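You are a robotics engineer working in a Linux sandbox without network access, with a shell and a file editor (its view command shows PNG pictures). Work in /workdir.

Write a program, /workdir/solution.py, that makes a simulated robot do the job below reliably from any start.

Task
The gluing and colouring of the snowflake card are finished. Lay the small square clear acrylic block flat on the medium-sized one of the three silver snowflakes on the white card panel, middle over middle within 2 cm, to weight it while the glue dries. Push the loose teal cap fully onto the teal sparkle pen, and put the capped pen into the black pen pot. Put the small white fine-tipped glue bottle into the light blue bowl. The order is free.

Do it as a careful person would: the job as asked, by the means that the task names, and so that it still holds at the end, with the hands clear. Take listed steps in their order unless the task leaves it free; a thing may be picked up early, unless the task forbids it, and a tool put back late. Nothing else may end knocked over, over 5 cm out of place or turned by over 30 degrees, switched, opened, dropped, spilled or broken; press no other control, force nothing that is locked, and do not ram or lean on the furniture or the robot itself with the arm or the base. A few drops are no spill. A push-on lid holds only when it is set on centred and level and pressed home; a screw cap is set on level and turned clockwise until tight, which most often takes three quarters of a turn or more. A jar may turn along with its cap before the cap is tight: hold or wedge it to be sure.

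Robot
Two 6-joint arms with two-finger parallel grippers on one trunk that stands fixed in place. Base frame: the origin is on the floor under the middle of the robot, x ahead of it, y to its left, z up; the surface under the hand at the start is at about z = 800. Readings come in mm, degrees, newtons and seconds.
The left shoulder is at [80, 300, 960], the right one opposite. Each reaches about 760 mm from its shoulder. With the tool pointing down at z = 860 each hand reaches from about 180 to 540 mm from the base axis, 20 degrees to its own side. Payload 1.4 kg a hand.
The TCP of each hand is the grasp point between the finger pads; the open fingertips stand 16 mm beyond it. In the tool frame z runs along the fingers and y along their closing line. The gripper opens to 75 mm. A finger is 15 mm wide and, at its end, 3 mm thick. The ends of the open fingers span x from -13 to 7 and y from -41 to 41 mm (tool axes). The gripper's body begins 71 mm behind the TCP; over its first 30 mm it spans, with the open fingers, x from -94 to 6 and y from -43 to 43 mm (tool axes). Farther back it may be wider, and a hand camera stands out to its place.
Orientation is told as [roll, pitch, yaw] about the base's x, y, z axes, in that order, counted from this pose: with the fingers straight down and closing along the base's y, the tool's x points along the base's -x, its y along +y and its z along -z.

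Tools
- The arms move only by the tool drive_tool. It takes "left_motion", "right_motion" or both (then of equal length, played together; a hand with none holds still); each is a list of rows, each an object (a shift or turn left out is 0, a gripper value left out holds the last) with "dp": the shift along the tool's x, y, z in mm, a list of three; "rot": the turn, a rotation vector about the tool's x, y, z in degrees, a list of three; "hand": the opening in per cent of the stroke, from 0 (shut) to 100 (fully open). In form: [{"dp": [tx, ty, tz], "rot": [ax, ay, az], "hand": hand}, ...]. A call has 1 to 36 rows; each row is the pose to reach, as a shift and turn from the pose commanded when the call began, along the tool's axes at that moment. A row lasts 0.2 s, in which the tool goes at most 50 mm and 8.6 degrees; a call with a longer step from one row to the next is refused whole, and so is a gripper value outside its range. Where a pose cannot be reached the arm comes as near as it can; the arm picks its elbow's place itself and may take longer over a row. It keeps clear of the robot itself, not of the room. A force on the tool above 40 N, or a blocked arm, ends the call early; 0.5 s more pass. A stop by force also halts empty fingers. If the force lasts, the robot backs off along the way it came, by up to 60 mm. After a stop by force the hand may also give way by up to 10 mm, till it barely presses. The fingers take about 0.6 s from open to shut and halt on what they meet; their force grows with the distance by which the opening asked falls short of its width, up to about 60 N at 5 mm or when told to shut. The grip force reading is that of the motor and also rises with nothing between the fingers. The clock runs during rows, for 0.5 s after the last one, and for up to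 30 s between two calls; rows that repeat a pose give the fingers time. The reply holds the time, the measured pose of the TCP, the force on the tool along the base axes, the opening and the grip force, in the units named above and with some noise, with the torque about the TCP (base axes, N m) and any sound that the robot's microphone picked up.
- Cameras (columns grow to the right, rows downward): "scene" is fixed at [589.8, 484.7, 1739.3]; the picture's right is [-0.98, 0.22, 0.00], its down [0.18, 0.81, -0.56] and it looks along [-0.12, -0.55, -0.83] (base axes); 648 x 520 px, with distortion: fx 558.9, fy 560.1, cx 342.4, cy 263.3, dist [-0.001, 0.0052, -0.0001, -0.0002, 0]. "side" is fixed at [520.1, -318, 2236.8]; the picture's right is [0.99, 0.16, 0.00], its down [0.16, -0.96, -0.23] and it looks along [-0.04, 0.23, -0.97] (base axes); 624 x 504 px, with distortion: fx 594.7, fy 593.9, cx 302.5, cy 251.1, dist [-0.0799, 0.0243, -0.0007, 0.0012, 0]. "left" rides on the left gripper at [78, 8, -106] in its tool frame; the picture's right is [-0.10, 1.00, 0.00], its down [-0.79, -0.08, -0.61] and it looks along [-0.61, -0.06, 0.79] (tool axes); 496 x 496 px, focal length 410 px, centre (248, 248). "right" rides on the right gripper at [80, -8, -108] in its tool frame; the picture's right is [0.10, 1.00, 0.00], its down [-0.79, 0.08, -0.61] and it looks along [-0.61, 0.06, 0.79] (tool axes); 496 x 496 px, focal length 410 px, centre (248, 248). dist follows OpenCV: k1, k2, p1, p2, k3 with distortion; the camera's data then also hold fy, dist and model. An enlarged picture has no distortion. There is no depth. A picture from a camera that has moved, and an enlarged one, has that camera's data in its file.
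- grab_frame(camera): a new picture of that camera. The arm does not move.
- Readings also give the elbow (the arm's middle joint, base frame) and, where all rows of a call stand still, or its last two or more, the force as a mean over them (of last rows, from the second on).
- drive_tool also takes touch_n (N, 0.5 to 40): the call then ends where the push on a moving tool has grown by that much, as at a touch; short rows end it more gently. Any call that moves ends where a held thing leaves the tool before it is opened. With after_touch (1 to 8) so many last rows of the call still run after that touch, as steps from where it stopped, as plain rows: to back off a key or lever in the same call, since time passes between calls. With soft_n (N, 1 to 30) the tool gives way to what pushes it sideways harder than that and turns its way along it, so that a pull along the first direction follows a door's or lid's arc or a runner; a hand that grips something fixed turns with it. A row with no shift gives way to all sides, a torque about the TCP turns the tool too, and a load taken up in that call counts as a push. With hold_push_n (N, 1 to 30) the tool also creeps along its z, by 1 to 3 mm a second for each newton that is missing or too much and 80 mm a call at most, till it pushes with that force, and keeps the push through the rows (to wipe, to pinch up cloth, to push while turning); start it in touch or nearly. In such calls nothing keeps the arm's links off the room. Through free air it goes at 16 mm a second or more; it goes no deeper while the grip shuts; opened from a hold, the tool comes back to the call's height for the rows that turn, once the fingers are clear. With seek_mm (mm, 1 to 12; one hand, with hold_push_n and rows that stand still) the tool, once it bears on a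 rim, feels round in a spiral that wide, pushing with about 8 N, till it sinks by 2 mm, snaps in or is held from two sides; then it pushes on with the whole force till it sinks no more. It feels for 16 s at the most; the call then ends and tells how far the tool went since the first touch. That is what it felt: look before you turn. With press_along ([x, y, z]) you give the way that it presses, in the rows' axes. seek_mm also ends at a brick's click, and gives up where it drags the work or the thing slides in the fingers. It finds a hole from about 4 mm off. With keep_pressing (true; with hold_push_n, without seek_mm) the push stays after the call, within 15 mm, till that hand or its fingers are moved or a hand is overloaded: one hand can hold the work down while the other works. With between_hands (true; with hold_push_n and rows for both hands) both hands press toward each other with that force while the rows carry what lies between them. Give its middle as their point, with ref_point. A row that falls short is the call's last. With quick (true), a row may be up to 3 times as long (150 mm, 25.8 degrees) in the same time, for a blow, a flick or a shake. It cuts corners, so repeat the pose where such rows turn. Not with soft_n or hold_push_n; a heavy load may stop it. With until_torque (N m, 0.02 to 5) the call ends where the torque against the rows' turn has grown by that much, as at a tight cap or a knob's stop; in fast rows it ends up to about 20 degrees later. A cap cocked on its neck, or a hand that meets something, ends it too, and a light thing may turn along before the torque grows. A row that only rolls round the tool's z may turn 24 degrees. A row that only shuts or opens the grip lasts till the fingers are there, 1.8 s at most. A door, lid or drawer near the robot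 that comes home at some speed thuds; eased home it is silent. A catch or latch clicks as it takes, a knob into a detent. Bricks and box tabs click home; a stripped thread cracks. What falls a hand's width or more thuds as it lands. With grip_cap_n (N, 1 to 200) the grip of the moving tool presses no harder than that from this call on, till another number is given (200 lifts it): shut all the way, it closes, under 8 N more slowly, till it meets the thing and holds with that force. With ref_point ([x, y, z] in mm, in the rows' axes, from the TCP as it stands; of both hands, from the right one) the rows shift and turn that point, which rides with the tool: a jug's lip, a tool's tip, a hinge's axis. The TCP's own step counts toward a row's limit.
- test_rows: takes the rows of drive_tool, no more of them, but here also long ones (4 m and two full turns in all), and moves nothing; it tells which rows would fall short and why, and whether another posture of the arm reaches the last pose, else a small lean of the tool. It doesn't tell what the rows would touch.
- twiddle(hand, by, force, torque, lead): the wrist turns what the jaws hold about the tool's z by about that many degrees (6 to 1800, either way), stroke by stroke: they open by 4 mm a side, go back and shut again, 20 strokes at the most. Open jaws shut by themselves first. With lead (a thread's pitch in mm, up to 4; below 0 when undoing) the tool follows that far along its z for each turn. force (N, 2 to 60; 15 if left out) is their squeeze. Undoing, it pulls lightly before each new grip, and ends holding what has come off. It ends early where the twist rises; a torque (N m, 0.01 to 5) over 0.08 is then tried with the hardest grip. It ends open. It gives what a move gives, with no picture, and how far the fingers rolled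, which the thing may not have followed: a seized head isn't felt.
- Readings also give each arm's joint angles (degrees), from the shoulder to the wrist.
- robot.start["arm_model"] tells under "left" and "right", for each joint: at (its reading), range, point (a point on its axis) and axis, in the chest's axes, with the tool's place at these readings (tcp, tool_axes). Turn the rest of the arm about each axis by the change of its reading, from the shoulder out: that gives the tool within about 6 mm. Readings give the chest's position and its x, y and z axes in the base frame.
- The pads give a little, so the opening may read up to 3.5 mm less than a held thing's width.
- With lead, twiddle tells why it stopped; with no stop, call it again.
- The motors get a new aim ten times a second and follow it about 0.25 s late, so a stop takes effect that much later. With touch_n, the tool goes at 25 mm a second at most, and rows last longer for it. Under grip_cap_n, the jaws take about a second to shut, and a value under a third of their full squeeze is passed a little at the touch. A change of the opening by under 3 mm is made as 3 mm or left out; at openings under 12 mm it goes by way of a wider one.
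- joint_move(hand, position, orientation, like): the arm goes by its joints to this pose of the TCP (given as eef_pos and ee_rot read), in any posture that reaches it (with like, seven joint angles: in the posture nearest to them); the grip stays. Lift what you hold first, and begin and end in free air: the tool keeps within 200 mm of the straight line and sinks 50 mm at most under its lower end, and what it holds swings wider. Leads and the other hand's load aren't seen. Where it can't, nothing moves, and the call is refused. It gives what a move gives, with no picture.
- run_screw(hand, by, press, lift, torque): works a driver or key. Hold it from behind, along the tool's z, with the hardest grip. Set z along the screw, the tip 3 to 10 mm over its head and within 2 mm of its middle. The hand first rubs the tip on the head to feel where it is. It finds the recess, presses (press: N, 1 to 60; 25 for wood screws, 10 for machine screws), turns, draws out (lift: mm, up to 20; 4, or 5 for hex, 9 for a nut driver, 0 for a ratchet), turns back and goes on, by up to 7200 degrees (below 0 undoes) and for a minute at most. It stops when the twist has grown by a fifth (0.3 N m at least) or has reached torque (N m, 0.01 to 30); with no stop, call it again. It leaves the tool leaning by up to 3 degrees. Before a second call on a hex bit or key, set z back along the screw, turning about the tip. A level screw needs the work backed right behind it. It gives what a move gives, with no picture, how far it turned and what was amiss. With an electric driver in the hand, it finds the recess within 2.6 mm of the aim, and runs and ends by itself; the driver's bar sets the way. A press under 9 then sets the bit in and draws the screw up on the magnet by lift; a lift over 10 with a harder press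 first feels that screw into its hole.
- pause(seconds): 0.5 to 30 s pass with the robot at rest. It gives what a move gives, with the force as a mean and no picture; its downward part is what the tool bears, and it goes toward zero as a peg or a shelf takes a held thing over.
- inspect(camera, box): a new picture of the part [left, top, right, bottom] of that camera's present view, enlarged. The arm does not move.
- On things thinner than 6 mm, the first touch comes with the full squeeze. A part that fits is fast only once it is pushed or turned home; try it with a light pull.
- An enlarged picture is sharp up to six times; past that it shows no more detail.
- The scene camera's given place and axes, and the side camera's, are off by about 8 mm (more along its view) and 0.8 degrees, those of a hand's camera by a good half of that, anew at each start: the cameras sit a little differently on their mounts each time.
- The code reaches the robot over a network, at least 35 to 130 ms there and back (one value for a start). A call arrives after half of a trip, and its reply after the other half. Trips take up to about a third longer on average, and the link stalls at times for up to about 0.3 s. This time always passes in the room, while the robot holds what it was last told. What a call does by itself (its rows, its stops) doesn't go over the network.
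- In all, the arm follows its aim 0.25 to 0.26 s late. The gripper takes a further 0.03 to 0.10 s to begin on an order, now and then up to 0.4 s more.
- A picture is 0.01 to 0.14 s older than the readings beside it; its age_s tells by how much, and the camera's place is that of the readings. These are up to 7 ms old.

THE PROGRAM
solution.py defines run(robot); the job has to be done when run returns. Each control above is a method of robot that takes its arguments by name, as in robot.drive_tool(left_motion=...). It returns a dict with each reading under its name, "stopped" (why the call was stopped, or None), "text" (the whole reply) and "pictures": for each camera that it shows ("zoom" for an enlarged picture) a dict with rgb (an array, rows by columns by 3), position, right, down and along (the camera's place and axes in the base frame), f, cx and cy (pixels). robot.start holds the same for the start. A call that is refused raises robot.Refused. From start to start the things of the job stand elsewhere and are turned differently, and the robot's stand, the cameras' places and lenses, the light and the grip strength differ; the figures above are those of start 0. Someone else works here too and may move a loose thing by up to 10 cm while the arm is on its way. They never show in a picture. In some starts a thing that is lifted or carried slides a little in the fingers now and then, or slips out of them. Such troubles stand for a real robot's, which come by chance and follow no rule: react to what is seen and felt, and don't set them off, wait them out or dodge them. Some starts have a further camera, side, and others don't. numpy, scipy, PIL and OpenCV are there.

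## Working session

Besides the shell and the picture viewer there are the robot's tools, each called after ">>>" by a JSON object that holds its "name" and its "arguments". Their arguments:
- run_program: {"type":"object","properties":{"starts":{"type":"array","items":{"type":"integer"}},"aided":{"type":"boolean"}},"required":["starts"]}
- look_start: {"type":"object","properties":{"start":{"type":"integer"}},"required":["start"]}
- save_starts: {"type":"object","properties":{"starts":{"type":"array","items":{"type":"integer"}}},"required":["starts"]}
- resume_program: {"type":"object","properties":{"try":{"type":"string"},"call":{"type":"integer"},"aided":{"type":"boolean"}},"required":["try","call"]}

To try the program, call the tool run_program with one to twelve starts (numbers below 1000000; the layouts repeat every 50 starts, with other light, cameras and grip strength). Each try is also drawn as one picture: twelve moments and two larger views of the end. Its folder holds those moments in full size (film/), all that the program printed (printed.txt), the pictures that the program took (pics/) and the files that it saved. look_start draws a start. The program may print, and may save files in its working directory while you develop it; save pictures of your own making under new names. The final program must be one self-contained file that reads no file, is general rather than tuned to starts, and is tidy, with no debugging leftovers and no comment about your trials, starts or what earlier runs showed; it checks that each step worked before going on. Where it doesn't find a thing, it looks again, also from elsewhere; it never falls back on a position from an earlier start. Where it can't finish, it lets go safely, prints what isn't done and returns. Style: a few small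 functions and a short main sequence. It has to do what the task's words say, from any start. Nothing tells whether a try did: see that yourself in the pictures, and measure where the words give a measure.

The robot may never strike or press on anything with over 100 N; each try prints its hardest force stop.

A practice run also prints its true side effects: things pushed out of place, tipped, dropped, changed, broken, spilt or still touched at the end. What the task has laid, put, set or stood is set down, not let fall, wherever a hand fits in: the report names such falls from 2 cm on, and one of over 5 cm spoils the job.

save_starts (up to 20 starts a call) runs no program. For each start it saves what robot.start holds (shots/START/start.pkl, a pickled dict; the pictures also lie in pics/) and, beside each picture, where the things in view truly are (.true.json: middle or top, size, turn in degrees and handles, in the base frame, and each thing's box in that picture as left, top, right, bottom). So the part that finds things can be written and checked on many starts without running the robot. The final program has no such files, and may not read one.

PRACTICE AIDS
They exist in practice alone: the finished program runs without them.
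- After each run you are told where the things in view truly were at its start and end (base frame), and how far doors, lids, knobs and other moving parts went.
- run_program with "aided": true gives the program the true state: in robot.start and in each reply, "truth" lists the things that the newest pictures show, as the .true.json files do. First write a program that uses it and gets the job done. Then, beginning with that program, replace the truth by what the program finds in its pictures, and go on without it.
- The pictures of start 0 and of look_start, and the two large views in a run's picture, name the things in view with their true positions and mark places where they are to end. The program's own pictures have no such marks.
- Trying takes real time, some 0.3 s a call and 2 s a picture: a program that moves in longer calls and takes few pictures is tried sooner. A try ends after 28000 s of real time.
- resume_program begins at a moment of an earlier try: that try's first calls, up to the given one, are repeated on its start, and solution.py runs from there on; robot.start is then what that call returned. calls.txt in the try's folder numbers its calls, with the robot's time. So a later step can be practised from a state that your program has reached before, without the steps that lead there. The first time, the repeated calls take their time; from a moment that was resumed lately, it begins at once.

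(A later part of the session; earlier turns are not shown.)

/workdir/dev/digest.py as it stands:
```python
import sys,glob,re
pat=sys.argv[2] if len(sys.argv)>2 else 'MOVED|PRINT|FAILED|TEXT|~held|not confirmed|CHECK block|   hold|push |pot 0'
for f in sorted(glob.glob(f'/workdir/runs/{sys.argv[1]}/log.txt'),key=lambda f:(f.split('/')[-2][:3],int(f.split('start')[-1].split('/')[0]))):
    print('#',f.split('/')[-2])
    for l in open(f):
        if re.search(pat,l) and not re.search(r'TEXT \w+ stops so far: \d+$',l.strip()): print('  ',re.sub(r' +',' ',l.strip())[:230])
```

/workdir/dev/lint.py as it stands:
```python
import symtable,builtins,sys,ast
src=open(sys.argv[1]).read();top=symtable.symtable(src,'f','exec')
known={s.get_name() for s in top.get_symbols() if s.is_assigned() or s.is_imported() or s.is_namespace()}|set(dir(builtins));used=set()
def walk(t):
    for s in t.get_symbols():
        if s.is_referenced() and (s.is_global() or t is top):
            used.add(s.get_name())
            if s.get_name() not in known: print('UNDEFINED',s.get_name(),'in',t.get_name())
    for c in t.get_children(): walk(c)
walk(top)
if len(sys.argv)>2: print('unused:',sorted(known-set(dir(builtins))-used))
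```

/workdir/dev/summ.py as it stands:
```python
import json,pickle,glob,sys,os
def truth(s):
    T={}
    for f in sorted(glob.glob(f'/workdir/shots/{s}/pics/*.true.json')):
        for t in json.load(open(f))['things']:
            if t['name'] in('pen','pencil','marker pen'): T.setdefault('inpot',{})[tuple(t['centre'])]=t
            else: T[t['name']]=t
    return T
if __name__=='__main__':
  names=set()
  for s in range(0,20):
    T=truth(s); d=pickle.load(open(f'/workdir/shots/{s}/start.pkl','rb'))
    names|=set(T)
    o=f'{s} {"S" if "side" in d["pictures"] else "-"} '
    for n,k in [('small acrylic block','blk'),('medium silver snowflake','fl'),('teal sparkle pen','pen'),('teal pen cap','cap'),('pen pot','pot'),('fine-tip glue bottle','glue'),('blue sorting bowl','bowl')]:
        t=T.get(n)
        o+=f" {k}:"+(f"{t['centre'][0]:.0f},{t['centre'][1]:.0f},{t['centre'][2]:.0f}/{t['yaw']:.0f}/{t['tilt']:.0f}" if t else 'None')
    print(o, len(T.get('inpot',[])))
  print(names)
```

>>> {"name": "run_program", "arguments": {"starts": [169,170,171,172,173,174,175,176,177,178,179,180], "aided": true}}

```text
start 169: the program ran to its end; ended at 414 s after 295 calls; force stops 0; side effects: none; picture: runs/066_start169/film.png
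truly, at the start (base frame, mm): small acrylic block middle [452.0, -12.0, 805.0], turned 69.0 degrees; medium silver snowflake middle [627.0, 3.0, 804.0], turned -88.0 degrees; teal sparkle pen middle [395.0, 99.0, 806.0], turned -90.0 degrees; pen pot middle [380.0, 329.0, 849.0], turned -158.0 degrees; fine-tip glue bottle middle [475.0, -120.0, 812.0], turned -90.0 degrees; blue sorting bowl middle [433.0, -360.0, 821.0], turned -144.0 degrees; large acrylic block middle [555.0, 275.0, 806.0], turned -82.0 degrees; pen middle [402.0, 311.0, 875.0], turned 138.0 degrees; marker pen middle [396.0, 333.0, 871.0], turned -51.0 degrees; pencil middle [376.0, 297.0, 889.0], turned 83.0 degrees; pencil middle [384.0, 361.0, 889.0], turned -96.0 degrees; white background card middle [570.0, 400.0, 800.0], turned -94.0 degrees; pen middle [354.0, 319.0, 875.0], turned 24.0 degrees; pen middle [357.0, 346.0, 875.0], turned -38.0 degrees; cream note card middle [655.0, 275.0, 800.0], turned -87.0 degrees; teal pen cap middle [460.0, 130.0, 820.0], turned -90.0 degrees
truly, at the end (base frame, mm): small acrylic block middle [627.0, 2.0, 809.0], turned 153.0 degrees; medium silver snowflake middle [627.0, 3.0, 804.0], turned -88.0 degrees; teal sparkle pen middle [379.0, 327.0, 873.0], turned 1.0 degrees; pen pot middle [380.0, 329.0, 849.0], turned -158.0 degrees; fine-tip glue bottle middle [436.0, -359.0, 828.0], turned -59.0 degrees; blue sorting bowl middle [433.0, -360.0, 821.0], turned -144.0 degrees; teal pen cap middle [380.0, 327.0, 929.0], turned -35.0 degrees; pencil middle [376.0, 297.0, 889.0], turned 83.0 degrees; pencil middle [384.0, 361.0, 889.0], turned -96.0 degrees; pen middle [354.0, 319.0, 875.0], turned 24.0 degrees; pen middle [357.0, 346.0, 875.0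], turned -38.0 degrees; pen middle [402.0, 311.0, 875.0], turned 138.0 degrees; marker pen middle [396.0, 333.0, 871.0], turned -51.0 degrees; glue nozzle middle [468.0, -339.0, 840.0], turned -59.0 degrees; silver sparkle pen middle [564.0, -368.0, 806.0], turned 95.0 degrees; large acrylic block middle [555.0, 275.0, 806.0], turned -82.0 degrees

start 170: the program ran to its end; ended at 451 s after 316 calls; force stops 0; side effects: none; picture: runs/066_start170/film.png
truly, at the start (base frame, mm): small acrylic block middle [475.0, 83.0, 805.0], turned 99.0 degrees; medium silver snowflake middle [677.0, 103.0, 804.0], turned -88.0 degrees; teal sparkle pen middle [445.0, 199.0, 806.0], turned -90.0 degrees; pen pot middle [485.0, 388.0, 849.0], turned 61.0 degrees; fine-tip glue bottle middle [525.0, -20.0, 812.0], turned -90.0 degrees; blue sorting bowl middle [504.0, -270.0, 821.0], turned 77.0 degrees; pen middle [457.0, 388.0, 875.0], turned -3.0 degrees; marker pen middle [475.0, 375.0, 871.0], turned 168.0 degrees; pencil middle [502.0, 361.0, 889.0], turned 123.0 degrees; pencil middle [468.0, 415.0, 889.0], turned -58.0 degrees; teal pen cap middle [510.0, 230.0, 820.0], turned -90.0 degrees; pen middle [514.0, 390.0, 875.0], turned -179.0 degrees; pen middle [499.0, 412.0, 875.0], turned -117.0 degrees; silver sparkle pen middle [614.0, -268.0, 806.0], turned 95.0 degrees; large acrylic block middle [605.0, 375.0, 806.0], turned -82.0 degrees; silver pen cap middle [619.0, -324.0, 806.0], turned 95.0 degrees
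truly, at the end (base frame, mm): small acrylic block middle [679.0, 103.0, 809.0], turned 72.0 degrees; medium silver snowflake middle [677.0, 103.0, 804.0], turned -88.0 degrees; teal sparkle pen middle [491.0, 393.0, 873.0], turned 31.0 degrees; pen pot middle [485.0, 388.0, 849.0], turned 61.0 degrees; fine-tip glue bottle middle [504.0, -271.0, 827.0], turned -90.0 degrees; blue sorting bowl middle [504.0, -270.0, 821.0], turned 77.0 degrees; teal pen cap middle [491.0, 393.0, 929.0], turned -41.0 degrees; pen middle [457.0, 388.0, 875.0], turned -3.0 degrees; pencil middle [468.0, 415.0, 889.0], turned -58.0 degrees; pencil middle [502.0, 361.0, 889.0], turned 123.0 degrees; marker pen middle [475.0, 375.0, 871.0], turned 168.0 degrees; pen middle [499.0, 412.0, 875.0], turned -117.0 degrees; pen middle [514.0, 390.0, 875.0], turned -179.0 degrees; glue nozzle middle [542.0, -271.0, 839.0], turned -90.0 degrees; large acrylic block middle [605.0, 375.0, 806.0], turned -82.0 degrees; medium snowflake die middle [595.0, -425.0, 800.0], turned -90.0 degrees

start 171: the program ran to its end; ended at 440 s after 287 calls; force stops 0; side effects: none; picture: runs/066_start171/film.png
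truly, at the start (base frame, mm): small acrylic block middle [387.0, -25.0, 805.0], turned 49.0 degrees; medium silver snowflake middle [627.0, 3.0, 804.0], turned -88.0 degrees; teal sparkle pen middle [395.0, 99.0, 806.0], turned -90.0 degrees; pen pot middle [399.0, 345.0, 849.0], turned -41.0 degrees; fine-tip glue bottle middle [475.0, -120.0, 812.0], turned -90.0 degrees; blue sorting bowl middle [362.0, -256.0, 821.0], turned 175.0 degrees; pen middle [420.0, 326.0, 875.0], turned 141.0 degrees; pencil middle [429.0, 356.0, 889.0], turned -160.0 degrees; large acrylic block middle [555.0, 275.0, 806.0], turned -82.0 degrees; pen middle [395.0, 317.0, 875.0], turned 79.0 degrees; pen middle [405.0, 373.0, 875.0], turned -105.0 degrees; marker pen middle [388.0, 358.0, 871.0], turned 66.0 degrees; pencil middle [369.0, 334.0, 889.0], turned 21.0 degrees; white background card middle [570.0, 400.0, 800.0], turned -94.0 degrees; cream note card middle [655.0, 275.0, 800.0], turned -87.0 degrees; teal pen cap middle [460.0, 130.0, 820.0], turned -90.0 degrees
truly, at the end (base frame, mm): small acrylic block middle [626.0, 3.0, 809.0], turned 62.0 degrees; medium silver snowflake middle [627.0, 3.0, 804.0], turned -88.0 degrees; teal sparkle pen middle [404.0, 339.0, 873.0], turned -42.0 degrees; pen pot middle [399.0, 345.0, 849.0], turned -41.0 degrees; fine-tip glue bottle middle [361.0, -257.0, 827.0], turned -19.0 degrees; blue sorting bowl middle [362.0, -256.0, 821.0], turned 175.0 degrees; glue nozzle middle [374.0, -221.0, 838.0], turned -19.0 degrees; pencil middle [369.0, 334.0, 889.0], turned 21.0 degrees; teal pen cap middle [404.0, 339.0, 929.0], turned -77.0 degrees; pen middle [405.0, 373.0, 875.0], turned -105.0 degrees; marker pen middle [388.0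, 358.0, 871.0], turned 66.0 degrees; pencil middle [429.0, 356.0, 889.0], turned -160.0 degrees; pen middle [395.0, 317.0, 875.0], turned 79.0 degrees; silver sparkle pen middle [564.0, -368.0, 806.0], turned 95.0 degrees; pen middle [420.0, 326.0, 875.0], turned 141.0 degrees; silver pen cap middle [569.0, -424.0, 806.0], turned 95.0 degrees

start 172: the program ran to its end; ended at 531 s after 378 calls; force stops 0; side effects: none; picture: runs/066_start172/film.png
truly, at the start (base frame, mm): small acrylic block middle [399.0, 65.0, 805.0], turned -174.0 degrees; medium silver snowflake middle [627.0, 103.0, 804.0], turned -88.0 degrees; teal sparkle pen middle [395.0, 199.0, 806.0], turned -90.0 degrees; pen pot middle [435.0, 481.0, 849.0], turned 177.0 degrees; fine-tip glue bottle middle [475.0, -20.0, 812.0], turned -90.0 degrees; blue sorting bowl middle [367.0, -212.0, 821.0], turned -24.0 degrees; teal pen cap middle [460.0, 230.0, 820.0], turned -90.0 degrees; pencil middle [418.0, 454.0, 889.0], turned 58.0 degrees; pen middle [447.0, 455.0, 875.0], turned 113.0 degrees; pen middle [407.0, 484.0, 875.0], turned -1.0 degrees; marker pen middle [451.0, 478.0, 871.0], turned -77.0 degrees; silver sparkle pen middle [564.0, -268.0, 806.0], turned 95.0 degrees; silver pen cap middle [569.0, -324.0, 806.0], turned 95.0 degrees; large acrylic block middle [555.0, 375.0, 806.0], turned -82.0 degrees; pen middle [421.0, 506.0, 875.0], turned -63.0 degrees; medium snowflake die middle [545.0, -425.0, 800.0], turned -90.0 degrees
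truly, at the end (base frame, mm): small acrylic block middle [626.0, 102.0, 809.0], turned -19.0 degrees; medium silver snowflake middle [627.0, 103.0, 804.0], turned -88.0 degrees; teal sparkle pen middle [433.0, 481.0, 873.0], turned -12.0 degrees; pen pot middle [435.0, 481.0, 849.0], turned 177.0 degrees; fine-tip glue bottle middle [366.0, -211.0, 828.0], turned -31.0 degrees; blue sorting bowl middle [367.0, -212.0, 821.0], turned -24.0 degrees; teal pen cap middle [433.0, 481.0, 929.0], turned -36.0 degrees; pencil middle [418.0, 454.0, 889.0], turned 58.0 degrees; pen middle [407.0, 484.0, 875.0], turned -1.0 degrees; pen middle [447.0, 455.0, 875.0], turned 113.0 degrees; pen middle [421.0, 506.0, 875.0], turned -63.0 degrees; marker pen middle [451.0, 478.0, 871.0], turned -77.0 degrees; pencil middle [452.0, 508.0, 889.0], turned -121.0 degrees; glue nozzle middle [382.0, -177.0, 839.0], turned -31.0 degrees; large acrylic block middle [555.0, 375.0, 806.0], turned -82.0 degrees; medium snowflake die middle [545.0, -425.0, 800.0], turned -90.0 degrees

start 173: the program ran to its end; ended at 431 s after 299 calls; force stops 0; side effects: none; picture: runs/066_start173/film.png
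truly, at the start (base frame, mm): small acrylic block middle [496.0, 95.0, 805.0], turned 100.0 degrees; medium silver snowflake middle [677.0, 53.0, 804.0], turned -88.0 degrees; teal sparkle pen middle [445.0, 149.0, 806.0], turned -90.0 degrees; pen pot middle [477.0, 382.0, 849.0], turned 26.0 degrees; fine-tip glue bottle middle [525.0, -70.0, 812.0], turned -90.0 degrees; blue sorting bowl middle [377.0, -157.0, 821.0], turned -167.0 degrees; marker pen middle [461.0, 377.0, 871.0], turned 132.0 degrees; pencil middle [475.0, 350.0, 889.0], turned 88.0 degrees; pen middle [454.0, 399.0, 875.0], turned -38.0 degrees; pen middle [501.0, 367.0, 875.0], turned 146.0 degrees; pencil middle [479.0, 414.0, 889.0], turned -93.0 degrees; pen middle [503.0, 393.0, 875.0], turned -152.0 degrees; silver sparkle pen middle [614.0, -318.0, 806.0], turned 95.0 degrees; teal pen cap middle [510.0, 180.0, 820.0], turned -90.0 degrees; silver pen cap middle [619.0, -374.0, 806.0], turned 95.0 degrees; gold sparkle pen middle [651.0, -322.0, 806.0], turned 98.0 degrees
truly, at the end (base frame, mm): small acrylic block middle [679.0, 50.0, 809.0], turned 68.0 degrees; medium silver snowflake middle [676.0, 53.0, 804.0], turned -88.0 degrees; teal sparkle pen middle [486.0, 382.0, 873.0], turned -7.0 degrees; pen pot middle [477.0, 382.0, 849.0], turned 26.0 degrees; fine-tip glue bottle middle [376.0, -157.0, 828.0], turned -11.0 degrees; blue sorting bowl middle [377.0, -157.0, 821.0], turned -167.0 degrees; teal pen cap middle [486.0, 382.0, 929.0], turned -30.0 degrees; pencil middle [475.0, 350.0, 889.0], turned 88.0 degrees; pen middle [454.0, 399.0, 875.0], turned -38.0 degrees; marker pen middle [461.0, 377.0, 871.0], turned 132.0 degrees; pencil middle [479.0, 414.0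, 889.0], turned -93.0 degrees; pen middle [501.0, 367.0, 875.0], turned 146.0 degrees; pen middle [503.0, 393.0, 875.0], turned -152.0 degrees; glue nozzle middle [383.0, -119.0, 839.0], turned -11.0 degrees; large acrylic block middle [605.0, 325.0, 806.0], turned -82.0 degrees; silver sparkle pen middle [614.0, -318.0, 806.0], turned 95.0 degrees

start 174: the program ran to its end; ended at 520 s after 379 calls; force stops 0; side effects: card panel was pushed out of place; flake medium was pushed out of place; picture: runs/066_start174/film.png
truly, at the start (base frame, mm): small acrylic block middle [506.0, -18.0, 805.0], turned -15.0 degrees; medium silver snowflake middle [727.0, 3.0, 804.0], turned -88.0 degrees; teal sparkle pen middle [495.0, 99.0, 806.0], turned -90.0 degrees; pen pot middle [434.0, 319.0, 849.0], turned 38.0 degrees; fine-tip glue bottle middle [575.0, -120.0, 812.0], turned -90.0 degrees; blue sorting bowl middle [435.0, -293.0, 821.0], turned -178.0 degrees; pen middle [408.0, 330.0, 875.0], turned -26.0 degrees; marker pen middle [420.0, 310.0, 871.0], turned 145.0 degrees; pencil middle [429.0, 351.0, 889.0], turned -81.0 degrees; pencil middle [439.0, 288.0, 889.0], turned 100.0 degrees; pen middle [457.0, 336.0, 875.0], turned -140.0 degrees; pen middle [461.0, 310.0, 875.0], turned 158.0 degrees; silver sparkle pen middle [664.0, -368.0, 806.0], turned 95.0 degrees; glue nozzle middle [615.0, -120.0, 812.0], turned -90.0 degrees; silver pen cap middle [669.0, -424.0, 806.0], turned 95.0 degrees; teal pen cap middle [560.0, 130.0, 820.0], turned -90.0 degrees
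truly, at the end (base frame, mm): small acrylic block middle [722.0, 40.0, 810.0], turned -22.0 degrees; medium silver snowflake middle [720.0, 45.0, 804.0], turned -11.0 degrees; teal sparkle pen middle [438.0, 321.0, 873.0], turned 23.0 degrees; pen pot middle [434.0, 319.0, 849.0], turned 38.0 degrees; fine-tip glue bottle middle [438.0, -293.0, 828.0], turned -60.0 degrees; blue sorting bowl middle [435.0, -293.0, 821.0], turned -178.0 degrees; teal pen cap middle [438.0, 321.0, 929.0], turned -32.0 degrees; pencil middle [429.0, 351.0, 889.0], turned -81.0 degrees; pen middle [408.0, 330.0, 875.0], turned -26.0 degrees; pencil middle [439.0, 288.0, 889.0], turned 100.0 degrees; marker pen middle [420.0, 310.0, 871.0], turned 145.0 degrees; pen middle [457.0, 336.0, 875.0], turned -140.0 degrees; pen middle [461.0, 310.0, 875.0], turned 158.0 degrees; glue nozzle middle [470.0, -274.0, 840.0], turned -60.0 degrees

start 175: the program ran to its end; ended at 554 s after 389 calls; force stops 0; side effects: none; picture: runs/066_start175/film.png
truly, at the start (base frame, mm): small acrylic block middle [558.0, -5.0, 805.0], turned 165.0 degrees; medium silver snowflake middle [727.0, 53.0, 804.0], turned -88.0 degrees; teal sparkle pen middle [495.0, 149.0, 806.0], turned -90.0 degrees; pen pot middle [545.0, 379.0, 849.0], turned 73.0 degrees; fine-tip glue bottle middle [575.0, -70.0, 812.0], turned -90.0 degrees; blue sorting bowl middle [483.0, -210.0, 821.0], turned 47.0 degrees; pen middle [517.0, 373.0, 875.0], turned 9.0 degrees; marker pen middle [538.0, 364.0, 871.0], turned 180.0 degrees; pencil middle [523.0, 402.0, 889.0], turned -46.0 degrees; pencil middle [567.0, 356.0, 889.0], turned 135.0 degrees; pen middle [554.0, 406.0, 875.0],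 turned -105.0 degrees; pen middle [573.0, 387.0, 875.0], turned -167.0 degrees; teal pen cap middle [560.0, 180.0, 820.0], turned -90.0 degrees; large acrylic block middle [655.0, 325.0, 806.0], turned -82.0 degrees; silver sparkle pen middle [664.0, -318.0, 806.0], turned 95.0 degrees; silver pen cap middle [669.0, -374.0, 806.0], turned 95.0 degrees
truly, at the end (base frame, mm): small acrylic block middle [723.0, 53.0, 809.0], turned 160.0 degrees; medium silver snowflake middle [727.0, 53.0, 804.0], turned -88.0 degrees; teal sparkle pen middle [551.0, 379.0, 873.0], turned 35.0 degrees; pen pot middle [545.0, 379.0, 849.0], turned 73.0 degrees; fine-tip glue bottle middle [487.0, -210.0, 828.0], turned -90.0 degrees; blue sorting bowl middle [483.0, -210.0, 821.0], turned 47.0 degrees; teal pen cap middle [551.0, 379.0, 929.0], turned -5.0 degrees; pencil middle [523.0, 402.0, 889.0], turned -46.0 degrees; pen middle [517.0, 373.0, 875.0], turned 9.0 degrees; marker pen middle [538.0, 364.0, 871.0], turned 180.0 degrees; pencil middle [567.0, 356.0, 889.0], turned 135.0 degrees; pen middle [554.0, 406.0, 875.0], turned -105.0 degrees; pen middle [573.0, 387.0, 875.0], turned -167.0 degrees; glue nozzle middle [525.0, -211.0, 841.0], turned -90.0 degrees

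start 176: the program ran to its end; ended at 412 s after 282 calls; force stops 0; side effects: none; picture: runs/066_start176/film.png
truly, at the start (base frame, mm): small acrylic block middle [553.0, -57.0, 805.0], turned 41.0 degrees; medium silver snowflake middle [727.0, 3.0, 804.0], turned -88.0 degrees; teal sparkle pen middle [495.0, 99.0, 806.0], turned -90.0 degrees; pen pot middle [450.0, 349.0, 849.0], turned -19.0 degrees; fine-tip glue bottle middle [575.0, -120.0, 812.0], turned -90.0 degrees; blue sorting bowl middle [409.0, -240.0, 821.0], turned 96.0 degrees; pencil middle [426.0, 328.0, 889.0], turned 43.0 degrees; marker pen middle [435.0, 357.0, 871.0], turned 87.0 degrees; pen middle [456.0, 321.0, 875.0], turned 101.0 degrees; pen middle [446.0, 377.0, 875.0], turned -83.0 degrees; pen middle [476.0, 339.0, 875.0], turned 163.0 degrees; pencil middle [474.0, 370.0, 889.0], turned -138.0 degrees; silver sparkle pen middle [664.0, -368.0, 806.0], turned 95.0 degrees; glue nozzle middle [615.0, -120.0, 812.0], turned -90.0 degrees; silver pen cap middle [669.0, -424.0, 806.0], turned 95.0 degrees; teal pen cap middle [560.0, 130.0, 820.0], turned -90.0 degrees
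truly, at the end (base frame, mm): small acrylic block middle [718.0, 5.0, 809.0], turned 66.0 degrees; medium silver snowflake middle [727.0, 3.0, 804.0], turned -88.0 degrees; teal sparkle pen middle [457.0, 344.0, 873.0], turned -38.0 degrees; pen pot middle [450.0, 349.0, 849.0], turned -19.0 degrees; fine-tip glue bottle middle [409.0, -242.0, 827.0], turned -46.0 degrees; blue sorting bowl middle [409.0, -240.0, 821.0], turned 96.0 degrees; teal pen cap middle [457.0, 344.0, 929.0], turned -74.0 degrees; pencil middle [426.0, 328.0, 889.0], turned 43.0 degrees; pen middle [446.0, 377.0, 875.0], turned -83.0 degrees; marker pen middle [435.0, 357.0, 871.0], turned 87.0 degrees; pen middle [456.0, 321.0, 875.0], turned 101.0 degrees; pencil middle [474.0, 370.0, 889.0], turned -138.0 degrees; pen middle [476.0, 339.0, 875.0], turned 163.0 degrees; glue nozzle middle [433.0, -212.0, 838.0], turned -46.0 degrees

start 177: the program ran to its end; ended at 476 s after 319 calls; force stops 0; side effects: none; picture: runs/066_start177/film.png
truly, at the start (base frame, mm): small acrylic block middle [526.0, -43.0, 805.0], turned -57.0 degrees; medium silver snowflake middle [677.0, 3.0, 804.0], turned -88.0 degrees; teal sparkle pen middle [445.0, 99.0, 806.0], turned -90.0 degrees; pen pot middle [473.0, 250.0, 849.0], turned 161.0 degrees; fine-tip glue bottle middle [525.0, -120.0, 812.0], turned -90.0 degrees; blue sorting bowl middle [455.0, -279.0, 821.0], turned 68.0 degrees; pen middle [447.0, 260.0, 875.0], turned -17.0 degrees; pencil middle [449.0, 229.0, 889.0], turned 42.0 degrees; pen middle [466.0, 278.0, 875.0], turned -79.0 degrees; pen middle [478.0, 222.0, 875.0], turned 97.0 degrees; marker pen middle [488.0, 243.0, 871.0], turned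 -92.0 degrees; pencil middle [497.0, 271.0, 889.0], turned -137.0 degrees; silver sparkle pen middle [614.0, -368.0, 806.0], turned 95.0 degrees; glue nozzle middle [565.0, -120.0, 812.0], turned -90.0 degrees; silver pen cap middle [619.0, -424.0, 806.0], turned 95.0 degrees; teal pen cap middle [510.0, 130.0, 820.0], turned -90.0 degrees
truly, at the end (base frame, mm): small acrylic block middle [673.0, 6.0, 809.0], turned -26.0 degrees; medium silver snowflake middle [677.0, 3.0, 804.0], turned -88.0 degrees; teal sparkle pen middle [477.0, 256.0, 873.0], turned -34.0 degrees; pen pot middle [473.0, 250.0, 849.0], turned 161.0 degrees; fine-tip glue bottle middle [454.0, -280.0, 827.0], turned -90.0 degrees; blue sorting bowl middle [455.0, -279.0, 821.0], turned 68.0 degrees; teal pen cap middle [477.0, 256.0, 929.0], turned -150.0 degrees; pen middle [447.0, 260.0, 875.0], turned -17.0 degrees; pencil middle [449.0, 229.0, 889.0], turned 42.0 degrees; pen middle [466.0, 278.0, 875.0], turned -79.0 degrees; pencil middle [497.0, 271.0, 889.0], turned -137.0 degrees; pen middle [478.0, 222.0, 875.0], turned 97.0 degrees; marker pen middle [488.0, 243.0, 871.0], turned -92.0 degrees; glue nozzle middle [492.0, -280.0, 839.0], turned -90.0 degrees; silver sparkle pen middle [614.0, -368.0, 806.0], turned 95.0 degrees; large acrylic block middle [605.0, 275.0, 806.0], turned -82.0 degrees

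start 178: the program ran to its end; ended at 423 s after 283 calls; force stops 0; side effects: none; picture: runs/066_start178/film.png
truly, at the start (base frame, mm): small acrylic block middle [544.0, 129.0, 805.0], turned -174.0 degrees; medium silver snowflake middle [727.0, 103.0, 804.0], turned -88.0 degrees; teal sparkle pen middle [495.0, 199.0, 806.0], turned -90.0 degrees; pen pot middle [442.0, 415.0, 849.0], turned 162.0 degrees; fine-tip glue bottle middle [575.0, -20.0, 812.0], turned -90.0 degrees; blue sorting bowl middle [485.0, -275.0, 821.0], turned 14.0 degrees; pencil middle [418.0, 393.0, 889.0], turned 43.0 degrees; pen middle [447.0, 387.0, 875.0], turned 98.0 degrees; marker pen middle [457.0, 408.0, 871.0], turned -92.0 degrees; pen middle [416.0, 425.0, 875.0], turned -16.0 degrees; pen middle [435.0, 443.0, 875.0], turned -78.0 degrees; pencil middle [465.0, 437.0, 889.0], turned -136.0 degrees; teal pen cap middle [560.0, 230.0, 820.0], turned -90.0 degrees; silver sparkle pen middle [664.0, -268.0, 806.0], turned 95.0 degrees; large acrylic block middle [655.0, 375.0, 806.0], turned -82.0 degrees; silver pen cap middle [669.0, -324.0, 806.0], turned 95.0 degrees
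truly, at the end (base frame, mm): small acrylic block middle [725.0, 100.0, 809.0], turned 164.0 degrees; medium silver snowflake middle [727.0, 103.0, 804.0], turned -88.0 degrees; teal sparkle pen middle [441.0, 417.0, 873.0], turned -16.0 degrees; pen pot middle [442.0, 415.0, 849.0], turned 162.0 degrees; fine-tip glue bottle middle [489.0, -273.0, 828.0], turned -60.0 degrees; blue sorting bowl middle [485.0, -275.0, 821.0], turned 14.0 degrees; teal pen cap middle [441.0, 417.0, 929.0], turned -79.0 degrees; pencil middle [418.0, 393.0, 889.0], turned 43.0 degrees; pen middle [416.0, 425.0, 875.0], turned -16.0 degrees; pen middle [447.0, 387.0, 875.0], turned 98.0 degrees; pen middle [435.0, 443.0, 875.0], turned -78.0 degrees; pencil middle [465.0, 437.0, 889.0], turned -136.0 degrees; marker pen middle [457.0, 408.0, 871.0], turned -91.0 degrees; glue nozzle middle [522.0, -254.0, 841.0], turned -60.0 degrees

start 179: the program ran to its end; ended at 437 s after 288 calls; force stops 0; side effects: none; picture: runs/066_start179/film.png
truly, at the start (base frame, mm): small acrylic block middle [521.0, -43.0, 805.0], turned -5.0 degrees; medium silver snowflake middle [727.0, 3.0, 804.0], turned -88.0 degrees; teal sparkle pen middle [495.0, 99.0, 806.0], turned -90.0 degrees; pen pot middle [446.0, 286.0, 849.0], turned 162.0 degrees; fine-tip glue bottle middle [575.0, -120.0, 812.0], turned -90.0 degrees; blue sorting bowl middle [443.0, -253.0, 821.0], turned -157.0 degrees; pen middle [420.0, 296.0, 875.0], turned -16.0 degrees; pencil middle [422.0, 265.0, 889.0], turned 43.0 degrees; pen middle [439.0, 314.0, 875.0], turned -78.0 degrees; pen middle [451.0, 258.0, 875.0], turned 98.0 degrees; marker pen middle [461.0, 279.0, 871.0], turned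 -92.0 degrees; pencil middle [470.0, 308.0, 889.0], turned -136.0 degrees; silver sparkle pen middle [664.0, -368.0, 806.0], turned 95.0 degrees; glue nozzle middle [615.0, -120.0, 812.0], turned -90.0 degrees; silver pen cap middle [669.0, -424.0, 806.0], turned 95.0 degrees; teal pen cap middle [560.0, 130.0, 820.0], turned -90.0 degrees
truly, at the end (base frame, mm): small acrylic block middle [726.0, 2.0, 809.0], turned 65.0 degrees; medium silver snowflake middle [727.0, 2.0, 804.0], turned -88.0 degrees; teal sparkle pen middle [448.0, 288.0, 873.0], turned -89.0 degrees; pen pot middle [446.0, 286.0, 849.0], turned 162.0 degrees; fine-tip glue bottle middle [444.0, -251.0, 828.0], turned -50.0 degrees; blue sorting bowl middle [443.0, -253.0, 821.0], turned -157.0 degrees; teal pen cap middle [448.0, 288.0, 929.0], turned -100.0 degrees; pencil middle [422.0, 265.0, 889.0], turned 43.0 degrees; pen middle [420.0, 296.0, 875.0], turned -16.0 degrees; pen middle [439.0, 314.0, 875.0], turned -78.0 degrees; pencil middle [470.0, 308.0, 889.0], turned -136.0 degrees; pen middle [451.0, 258.0, 875.0], turned 98.0 degrees; marker pen middle [461.0, 279.0, 871.0], turned -91.0 degrees; glue nozzle middle [473.0, -227.0, 840.0], turned -50.0 degrees

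start 180: the program ran to its end; ended at 409 s after 293 calls; force stops 0; side effects: none; picture: runs/066_start180/film.png
truly, at the start (base frame, mm): small acrylic block middle [442.0, -58.0, 805.0], turned 5.0 degrees; medium silver snowflake middle [677.0, -47.0, 804.0], turned -88.0 degrees; teal sparkle pen middle [445.0, 49.0, 806.0], turned -90.0 degrees; pen pot middle [398.0, 298.0, 849.0], turned -87.0 degrees; fine-tip glue bottle middle [525.0, -170.0, 812.0], turned -90.0 degrees; blue sorting bowl middle [450.0, -348.0, 821.0], turned 49.0 degrees; pencil middle [427.0, 284.0, 889.0], turned 154.0 degrees; pen middle [422.0, 313.0, 875.0], turned -151.0 degrees; marker pen middle [399.0, 315.0, 871.0], turned 20.0 degrees; pen middle [399.0, 270.0, 875.0], turned 95.0 degrees; pen middle [375.0, 281.0, 875.0], turned 33.0 degrees; pencil middle [369.0, 312.0, 889.0], turned -25.0 degrees; large acrylic block middle [605.0, 225.0, 806.0], turned -82.0 degrees; white background card middle [620.0, 350.0, 800.0], turned -94.0 degrees; glue nozzle middle [565.0, -170.0, 812.0], turned -90.0 degrees; teal pen cap middle [510.0, 80.0, 820.0], turned -90.0 degrees
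truly, at the end (base frame, mm): small acrylic block middle [672.0, -49.0, 809.0], turned 22.0 degrees; medium silver snowflake middle [677.0, -47.0, 804.0], turned -88.0 degrees; teal sparkle pen middle [403.0, 291.0, 873.0], turned -15.0 degrees; pen pot middle [398.0, 298.0, 849.0], turned -87.0 degrees; fine-tip glue bottle middle [451.0, -349.0, 828.0], turned -90.0 degrees; blue sorting bowl middle [450.0, -348.0, 821.0], turned 49.0 degrees; teal pen cap middle [403.0, 291.0, 929.0], turned -5.0 degrees; pencil middle [369.0, 312.0, 889.0], turned -25.0 degrees; pen middle [375.0, 281.0, 875.0], turned 33.0 degrees; pencil middle [427.0, 284.0, 889.0], turned 154.0 degrees; pen middle [399.0, 270.0, 875.0], turned 95.0 degrees; marker pen middle [399.0, 315.0, 871.0], turned 20.0 degrees; pen middle [422.0, 313.0, 875.0], turned -151.0 degrees; glue nozzle middle [489.0, -348.0, 839.0], turned -90.0 degrees; silver sparkle pen middle [614.0, -418.0, 806.0], turned 95.0 degrees; large acrylic block middle [605.0, 225.0, 806.0], turned -82.0 degrees
```

```bash
cd /workdir; python3 dev/digest.py '066*' 'MOVED|PRINT|CRASH|TEXT|CHECK block' | grep -v "joint 4 at its end" | cut -c1-170
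```

```text
# 066_start169
   CHECK block 0.47 seen [-0.1 0. 5. ] true [ 0. -1. 5.]
   413s PRINT Done.
# 066_start170
   383s PRINT Setback: the left hand misses the block.
   ~MOVED small acrylic block [475. 83. 805.] -> [462. 146. 805.] yaw 95.0 tilt 0 between 373s and 395s
   CHECK block 0.52 seen [1.8 0.9 5. ] true [2. 0. 5.]
   451s PRINT Done.
# 066_start171
   CHECK block 0.62 seen [-0.5 0.7 5. ] true [-1. 0. 5.]
   440s PRINT Done.
# 066_start172
   416s PRINT Setback: the block had slid in the fingers.
   470s PRINT Setback: the block had slid in the fingers.
   CHECK block 0.71 seen [-1.4 0.8 5. ] true [-1. -1. 5.]
   531s PRINT Done.
# 066_start173
   CHECK block 0.45 seen [ 1.6 -2.8 5. ] true [ 3. -3. 5.]
   431s PRINT Done.
# 066_start174
   ~MOVED medium silver snowflake [727. 3. 804.] -> [722. 5. 806.] yaw -89.0 tilt 5 between 374s and 388s
   ~MOVED small acrylic block [703. 11. 810.] -> [694. 15. 810.] yaw -20.0 tilt 2 between 388s and 397s
   ~MOVED medium silver snowflake [722. 5. 806.] -> [718. 8. 806.] yaw -89.0 tilt 5 between 388s and 397s
   397s PRINT Setback: the block is not seen at rest in the middle of the snowflake.
   ~MOVED small acrylic block [692. 16. 810.] -> [685. 20. 810.] yaw -20.0 tilt 2 between 400s and 410s
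   ~MOVED medium silver snowflake [716. 9. 806.] -> [711. 11. 806.] yaw -90.0 tilt 5 between 400s and 410s
   ~MOVED small silver snowflake [769. 33. 804.] -> [749. 44. 805.] yaw -66.0 tilt 0 between 374s and 410s
   ~MOVED white card panel [768. -5. 804.] -> [750. 6. 804.] yaw -129.0 tilt 0 between 374s and 410s
   ~MOVED large silver snowflake [784. -34. 804.] -> [766. -23. 804.] yaw -34.0 tilt 0 between 374s and 410s
   ~MOVED medium silver snowflake [711. 11. 806.] -> [705. 13. 806.] yaw -89.0 tilt 5 between 410s and 420s
   ~MOVED small silver snowflake [749. 44. 805.] -> [742. 48. 805.] yaw -65.0 tilt 0 between 410s and 420s
   ~MOVED white card panel [750. 6. 804.] -> [744. 9. 805.] yaw -128.0 tilt 0 between 410s and 420s
   ~MOVED large silver snowflake [766. -23. 804.] -> [760. -20. 805.] yaw -33.0 tilt 0 between 410s and 420s
   TEXT left stopped in row 9 (left hand): the held thing left the tool; the commanded pose is now the measured one
   426s PRINT Setback: left hand: stopped in row 9 (left hand): the held thing left the tool; the commanded pose is now the measured one.
   ~MOVED medium silver snowflake [704. 14. 805.] -> [697. 16. 806.] yaw -88.0 tilt 5 between 422s and 436s
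   ~MOVED small acrylic block [667. 19. 810.] -> [657. 19. 810.] yaw -9.0 tilt 2 between 436s and 448s
   ~MOVED medium silver snowflake [695. 17. 806.] -> [688. 19. 806.] yaw -83.0 tilt 5 between 436s and 448s
   ~MOVED small silver snowflake [740. 49. 805.] -> [716. 63. 806.] yaw -52.0 tilt 1 between 422s and 448s
   ~MOVED white card panel [742. 9. 804.] -> [725. 21. 805.] yaw -120.0 tilt 1 between 422s and 448s
   ~MOVED large silver snowflake [757. -20. 804.] -> [741. -6. 805.] yaw -28.0 tilt 1 between 422s and 448s
   ~MOVED medium silver snowflake [688. 19. 806.] -> [682. 21. 806.] yaw -79.0 tilt 6 between 448s and 457s
   ~MOVED small silver snowflake [716. 63. 806.] -> [703. 68. 806.] yaw -45.0 tilt 1 between 448s and 457s
   ~MOVED white card panel [725. 21. 805.] -> [718. 26. 806.] yaw -116.0 tilt 1 between 448s and 457s
   ~MOVED large silver snowflake [741. -6. 805.] -> [734. 1. 806.] yaw -25.0 tilt 1 between 448s and 457s
   TEXT left stopped in row 5 (left hand): the held thing left the tool; the commanded pose is now the measured one
   460s PRINT Setback: left hand: stopped in row 5 (left hand): the held thing left the tool; the commanded pose is now the measured one.
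   ~MOVED medium silver snowflake [682. 21. 806.] -> [720. 45. 804.] yaw -11.0 tilt 0 between 457s and 470s
   CHECK block 0.41 seen [ 2.1 -4.9 5. ] true [ 2. -5. 6.]
   520s PRINT Done.
# 066_start175
   415s PRINT Setback: the left hand finds no free way.
   451s PRINT Setback: the left hand misses the block.
   ~MOVED small acrylic block [558. -5. 805.] -> [540. 78. 805.] yaw 168.0 tilt 0 between 441s and 464s
   TEXT left stopped in row 4 (left hand): the held thing left the tool; the commanded pose is now the measured one
   488s PRINT Setback: left hand: stopped in row 4 (left hand): the held thing left the tool; the commanded pose is now the measured one.
   CHECK block 0.45 seen [-3.9 0.4 5. ] true [-4. 0. 5.]
   553s PRINT Done.
# 066_start176
   CHECK block 0.41 seen [-7.5 2.6 5. ] true [-9. 2. 5.]
   412s PRINT Done.
# 066_start177
   243s PRINT Setback: the pen had to be moved first.
   CHECK block 0.34 seen [-4.4 4.1 5. ] true [-4. 3. 5.]
   476s PRINT Done.
# 066_start178
   CHECK block 0.44 seen [-2.6 -2.8 5. ] true [-2. -3. 5.]
   423s PRINT Done.
# 066_start179
   CHECK block 0.5 seen [-2.3 -0.8 5. ] true [-1. 0. 5.]
   437s PRINT Done.
# 066_start180
   CHECK block 0.4 seen [-5.5 -1.4 5. ] true [-5. -2. 5.]
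   408s PRINT Done.
```

```bash
cd /workdir; awk '/== put_pen_in_pot/{f=1} f' runs/066_start174/log.txt | cut -c1-200 | head -30; echo; awk '/== put_pen_in_pot/{f=1} f' runs/066_start175/log.txt | cut -c1-200 | head -16;  grep -n "" runs/066_start174/calls.txt | sed -n 255,285p | cut -c1-200; cat dev/t_slid.py
```

```text
== put_pen_in_pot 346s [-17. -30. 108.  62.  76. -12.] [-16. -32. 109.  62.  78. -14.]
  flake [0. 0. 0.] 0.108
346s inspect scene block@[509.2 -19.3 805. ]/75:0.54 -> block@[509.2 -19.3 805. ]/75:0.52 cpu0.1
346s best_grasp block@[509.2 -19.3 805. ]/75:0.52 -> left h270 p42 a-20 cpu0.3
  confirm block 0.54 [ 0.5 -2.2  0. ]
  grip left 47.0 25.4 [482.3 -14.7 816.4] [0.0, -0.4, 2.1]
367s lift block@[509.2 -19.3 805. ]/75:0.52 left h270 p42 a-20 -> left cpu0.3
  flake [ 0. -1.  0.] 0.104
CHECK slid False 0.55 (array([ 1.7, -2.7, -1.8]), 6)
   ~MOVED medium silver snowflake [727.   3. 804.] -> [722.   5. 806.] yaw -89.0 tilt 5 between 374s and 388s
  flake [ 45. -44.   0.] 0.044
   ~MOVED small acrylic block [703.  11. 810.] -> [694.  15. 810.] yaw -20.0 tilt 2 between 388s and 397s
   ~MOVED medium silver snowflake [722.   5. 806.] -> [718.   8. 806.] yaw -89.0 tilt 5 between 388s and 397s
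397s PRINT Setback: the block is not seen at rest in the middle of the snowflake.
  flake [ 38. -40.   0.] 0.042
400s inspect scene block@[696.5  13.6 809. ]/69:0.59 -> block@[693.7  14.7 809. ]/70:0.58 cpu0.1
400s best_grasp block@[693.7  14.7 809. ]/70:0.58 -> left h270 p42 a-20 cpu0.3
   ~MOVED small acrylic block [692.  16. 810.] -> [685.  20. 810.] yaw -20.0 tilt 2 between 400s and 410s
   ~MOVED medium silver snowflake [716.   9. 806.] -> [711.  11. 806.] yaw -90.0 tilt 5 between 400s and 410s
   ~MOVED small silver snowflake [769.  33. 804.] -> [749.  44. 805.] yaw -66.0 tilt 0 between 374s and 410s
   ~MOVED white card panel [768.  -5. 804.] -> [750.   6. 804.] yaw -129.0 tilt 0 between 374s and 410s
   ~MOVED large silver snowflake [784. -34. 804.] -> [766. -23. 804.] yaw -34.0 tilt 0 between 374s and 410s
  confirm block 0.46 [-4.1  4.7  0. ]
  grip left 47.0 26.9 [664.5  28.7 821.9] [3.9, -1.7, 0.8]
   ~held small acrylic block left off in tool by [ 6.9 -2.5 -9.2] left 419.6
   ~MOVED medium silver snowflake [711.  11. 806.] -> [705.  13. 806.] yaw -89.0 tilt 5 between 410s and 420s
   ~MOVED small silver snowflake [749.  44. 805.] -> [742.  48. 805.] yaw -65.0 tilt 0 between 410s and 420s
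   ~MOVED white card panel [750.   6. 804.] -> [744.   9. 805.] yaw -128.0 tilt 0 between 410s and 420s
   ~MOVED large silver snowflake [766. -23. 804.] -> [760. -20. 805.] yaw -33.0 tilt 0 between 410s and 420s
422s lift block@[693.7  14.7 809. ]/70:0.58 left h270 p42 a-20 -> left cpu0.3

255:255 356.1 s grab_frame
256:256 357.0 s drive_tool
257:257 358.2 s drive_tool
258:258 359.3 s drive_tool
259:259 360.3 s drive_tool
260:260 361.4 s drive_tool
261:261 362.2 s drive_tool
262:262 364.2 s drive_tool
263:263 364.2 s grab_frame
264:264 365.2 s drive_tool
265:265 366.6 s drive_tool
266:266 366.7 s inspect
267:267 371.8 s drive_tool
268:268 372.7 s drive_tool
269:269 373.5 s drive_tool
270:270 373.6 s grab_frame
271:271 374.8 s drive_tool
272:272 375.8 s drive_tool
273:273 376.5 s drive_tool
274:274 377.3 s drive_tool
275:275 378.3 s drive_tool
276:276 379.2 s drive_tool
277:277 380.5 s drive_tool
278:278 387.1 s drive_tool
279:279 387.9 s drive_tool
280:280 387.9 s inspect
281:281 388.0 s inspect
282:282 396.8 s pause
283:283 396.8 s inspect
284:284 398.5 s pause
285:285 399.4 s drive_tool
import glob,re,numpy as np
from summ import truth
R=[]
for f in sorted(glob.glob('/workdir/runs/0[4-6]*/log.txt')):
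    L=open(f).read().split('\n');run=f.split('/')[-2]
    for i,l in enumerate(L):
        m=re.match(r'\d+s lift block@\[([^\]]+)\]/([-\d]+):\S+ (\w+) h(\d+) p(\d+) a([-\d.]+)',l)
        if not m: continue
        g=[x for x in L[max(0,i-4):i] if x.startswith('  grip')]
        if not g: continue
        g=re.match(r'  grip \w+ ([\d.]+) ([\d.]+) \[([^\]]+)\]',g[-1])
        out='?'
        for x in L[i+1:i+9]:
            k=re.match(r'CHECK slid (\w+) ([\d.]+) \(array\(\[([^\]]+)\]\), (\d+)\)',x)
            if k: out=f'tilt {k[4]} sc {k[2]} off {np.array(k[3].split(","),float).round()}';break
            if 'left the tool' in x: out='DROP';break
        R.append((float(m[6]),int(m[5]),run,m[3],g[1],g[2],np.array(g[3].split(),float)[2],out))
R.sort()
import collections
print(collections.Counter((r[0],r[1]) for r in R))
for r in R:
    if r[0]<=-20 or 'DROP' in r[-1] or (r[-1].startswith('tilt') and int(r[-1].split()[1])>5): print(*r)
```

```bash
cd /workdir; ls -t dev | head -40 | tr '\n' ' '; echo; for f in $(ls -t dev/m_*.py | head -12); do echo "$f $(wc -l < $f) $(grep -c state.pkl $f)"; done; cat dev/devlog.py; cat dev/build.sh
```

```text
sol.py m_v.py m_u.py t_after.py t_slid.py m_ns2.py t_wait2.py t_look.py t_wait.py m_ns.py t_marker.py t_scores.py t_edge.py t_sight.py m_tmp.py m_r.py rp.py m_g.py k51b.py k51.py k48e.py k48d.py k48c.py k48b.py k48.py k47f.py k47e.py k47d.py k47c.py k47b.py k47.py k46b.py k46.py k45b.py k45.py k43c.py k43b.py k43.py e44.py k42g.py 
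dev/m_v.py 126 1
dev/m_u.py 135 1
dev/m_ns2.py 129 1
dev/m_ns.py 125 1
dev/m_tmp.py 128 1
dev/m_r.py 7 0
dev/m_g.py 121 1
dev/m_blk.py 21 0
dev/m_t.py 21 0
dev/m_s.py 17 0
dev/m_f.py 8 0
dev/m_e.py 8 0

import pickle, time, traceback
np.set_printoptions(precision=1,suppress=True,linewidth=200)
_F=open('log.txt','w')
def LOG(*a): _F.write(' '.join(map(str,a))+'\n');_F.flush()
TRUTH={}
def note_truth(r):
    for t in r.get('truth') or []:
        if t['name'] not in ('pen','pencil'): TRUTH[t['name']]=t
def dumpview(v): return (v.picture,v.pose,v.grey)
def trace(bench):
    G=globals()
    def brief(v):
        if isinstance(v,Sighting): return f'{v.shape.name}@{v.pose[0]}/{bearing(v.pose[1][:,0]):.0f}:{v.score:.2f}'
        if isinstance(v,tuple) and len(v)==2 and isinstance(v[1],Grasp): v=v[1]
        if isinstance(v,Grasp): return f'{v.arm.name} h{v.heading} p{v.pitch} a{v.along}'
        if isinstance(v,(Arm,FixedCamera)): return v.name
        return ''
    def wrap(n):
        f=G[n]
        def g(*a,**k):
            t=time.process_time();r=f(*a,**k)
            if n!='best_grasp' or a[1].score>0: LOG(f"{bench.left.readings['time']:.0f}s",n,*[b for b in map(brief,a) if b],'->',brief(r),f'cpu{time.process_time()-t:.1f}')
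            return r
        G[n]=g
    for n in ('inspect','best_grasp','lift'): wrap(n)
    gr=Arm.grip
    def grip(s,o,f=200):
        gr(s,o,f)
        if o==0: LOG('  grip',s.name,s.opening(),s.readings[s.name+'_gripper_force'],s.pose()[0],s.readings[s.name+'_force'])
    Arm.grip=grip
    cl=Arm.call
    def call(s,rows,**o):
        cl(s,rows,**o);t=s.readings['text']
        extra=[l for l in t.split('\n') if not l.startswith(('time','left_','right_','chest','truth')) and 'joints allow' not in l and 'stops so far' not in l]
        if any(extra): LOG('  TEXT',s.name,' '.join(extra)[:300])
    Arm.call=call

SNAPS={}
def axis_of(t):
    y,k=np.radians(t['yaw']),np.radians(t['tilt']);return np.array([np.sin(k)*np.cos(y),np.sin(k)*np.sin(y),np.cos(k)])
def SNAP(bench,tag,pts=None):
    rb=bench.left.robot;d={'views':{},'arms':{}};TRUTH.clear()
    held=[a.holding() for a in bench.arms if a.held]
    if pts is None: pts=np.vstack([placed(a.holding(),a.held.shape.points()) for a in bench.arms if a.held])
    for a in bench.arms:
        r=rb.grab_frame(camera=a.name);note_truth(r);d['views'][a.name]=dumpview(a.view(r['pictures'][a.name]))
        d['arms'][a.name]=(a.pose(),a.held and (a.held.shape.name,a.held.pose),a.opening(),a.readings[a.name+'_force'])
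    d['views']['scene']=dumpview(look(bench.cameras[0],np.vstack([pts+15,pts-15])));note_truth(rb.grab_frame(camera='scene'))
    d['truth']={k:v for k,v in TRUTH.items() if 'teal' in k};SNAPS[tag]=d;pickle.dump(SNAPS,open('snaps.pkl','wb'))
    for a in bench.arms:
        if a.held:
            t=TRUTH.get('teal pen cap' if a.held.shape.name=='cap' else 'teal sparkle pen');H=a.holding()
            LOG(tag,a.name,a.held.shape.name,'open',a.opening(),'F',a.readings[a.name+'_force'],'est',H[0],round(bearing(H[1][:,0]),1),'true',t and (t['centre'],t['yaw'],t['tilt']),
                'in tool',t and placed(inverse(a.pose()),np.array(t['centre'],float)),'vs',a.held.pose[0])
def report(bench,robot):
    note_truth(robot.grab_frame(camera='scene'))
    M={'pen':'teal sparkle pen','cap':'teal pen cap','pen pot':'pen pot','glue bottle':'fine-tip glue bottle','block':'small acrylic block','bowl':'blue sorting bowl'}
    for n,s in bench.seen.items():
        if M.get(n) in TRUTH: LOG(' ',n,round(s.score,2),(s.pose[0]-TRUTH[M[n]]['centre'])[:2],round(bearing(s.pose[1][:,0])))
class Proxy:
    def __init__(s,robot,start): s._r=robot;s.start=start
    def __getattr__(s,n): return getattr(s._r,n)
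def resume(robot,rundir):
    n=int(rundir.split("start")[-1]);st=pickle.load(open(f"/workdir/runs/{rundir}/state.pkl","rb"))
    bench=Bench(Proxy(robot,pickle.load(open(f'/workdir/shots/{n}/start.pkl','rb'))));bench.left.readings.update(robot.pause(seconds=0.5))
    for a,e,g in zip(bench.arms,st['errors'],st['grey']): a.errors,a.grey=e,g
    for c,(e,g) in zip(bench.cameras,st['cams']): c.error,c.grey=e,g
    bench.flake=st['flake'];bench.mat=bench.flake+MAT_MIDDLE;return bench,st
def true_gap(bench):
    TRUTH.clear();note_truth(bench.left.robot.grab_frame(camera='scene'));p,c=TRUTH.get('teal sparkle pen'),TRUTH.get('teal pen cap')
    return p and c and (round(float(np.linalg.norm(np.subtract(p['centre'],c['centre'])))-56.5,1),p['centre'],p['yaw'],p['tilt'],c['yaw'],c['tilt'])

_CAP=[]
def CAPLOG(bench,gap,aside):
    l,r=bench.arms;_CAP.append(f'{gap:.0f}/{np.linalg.norm(aside):.1f}')
    if gap<4 or len(_CAP)>=45: LOG('  creep',*_CAP,'ang',np.degrees(r.holding()[1].T@l.holding()[1][:,0])[1:]);_CAP.clear()
def HOLDLOG(arm,shape,pose,scores):
    d=difference(arm.holding(),pose);d[3]=0
    if max(scores)<0.25 or abs(d).max()>4: LOG(f'   hold {arm.name} {shape.name}',np.round(scores,2).tolist(),d)
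def POTLOG(bench,h):
    TRUTH.clear();note_truth(bench.left.robot.grab_frame(camera='scene'));p,c,pot=TRUTH.get('teal sparkle pen'),TRUTH.get('teal pen cap'),TRUTH.get('pen pot')
    H=bench.left.holding();e=placed(H,X*-70)-at_height(bench.seen['pen pot'].pose[0],803)
    if p and c and pot: a,b=np.array(p['centre']),np.array(c['centre']);LOG('  pot',h,'est butt',e,'true butt',a+(a-b)*70/56.5-at_height(pot['centre'],803),'mid',a-at_height(pot['centre'],803))
#!/bin/bash
# build.sh [extra]: concatenates the parts (plus a dev main) into solution.py
cd /workdir; cat src/[0-9]*.py > dev/sol.py; cp dev/sol.py solution.py
[ -n "$1" ] && cat dev/devlog.py dev/$1 >> solution.py
python3 -m py_compile solution.py
python3 dev/lint.py solution.py
```

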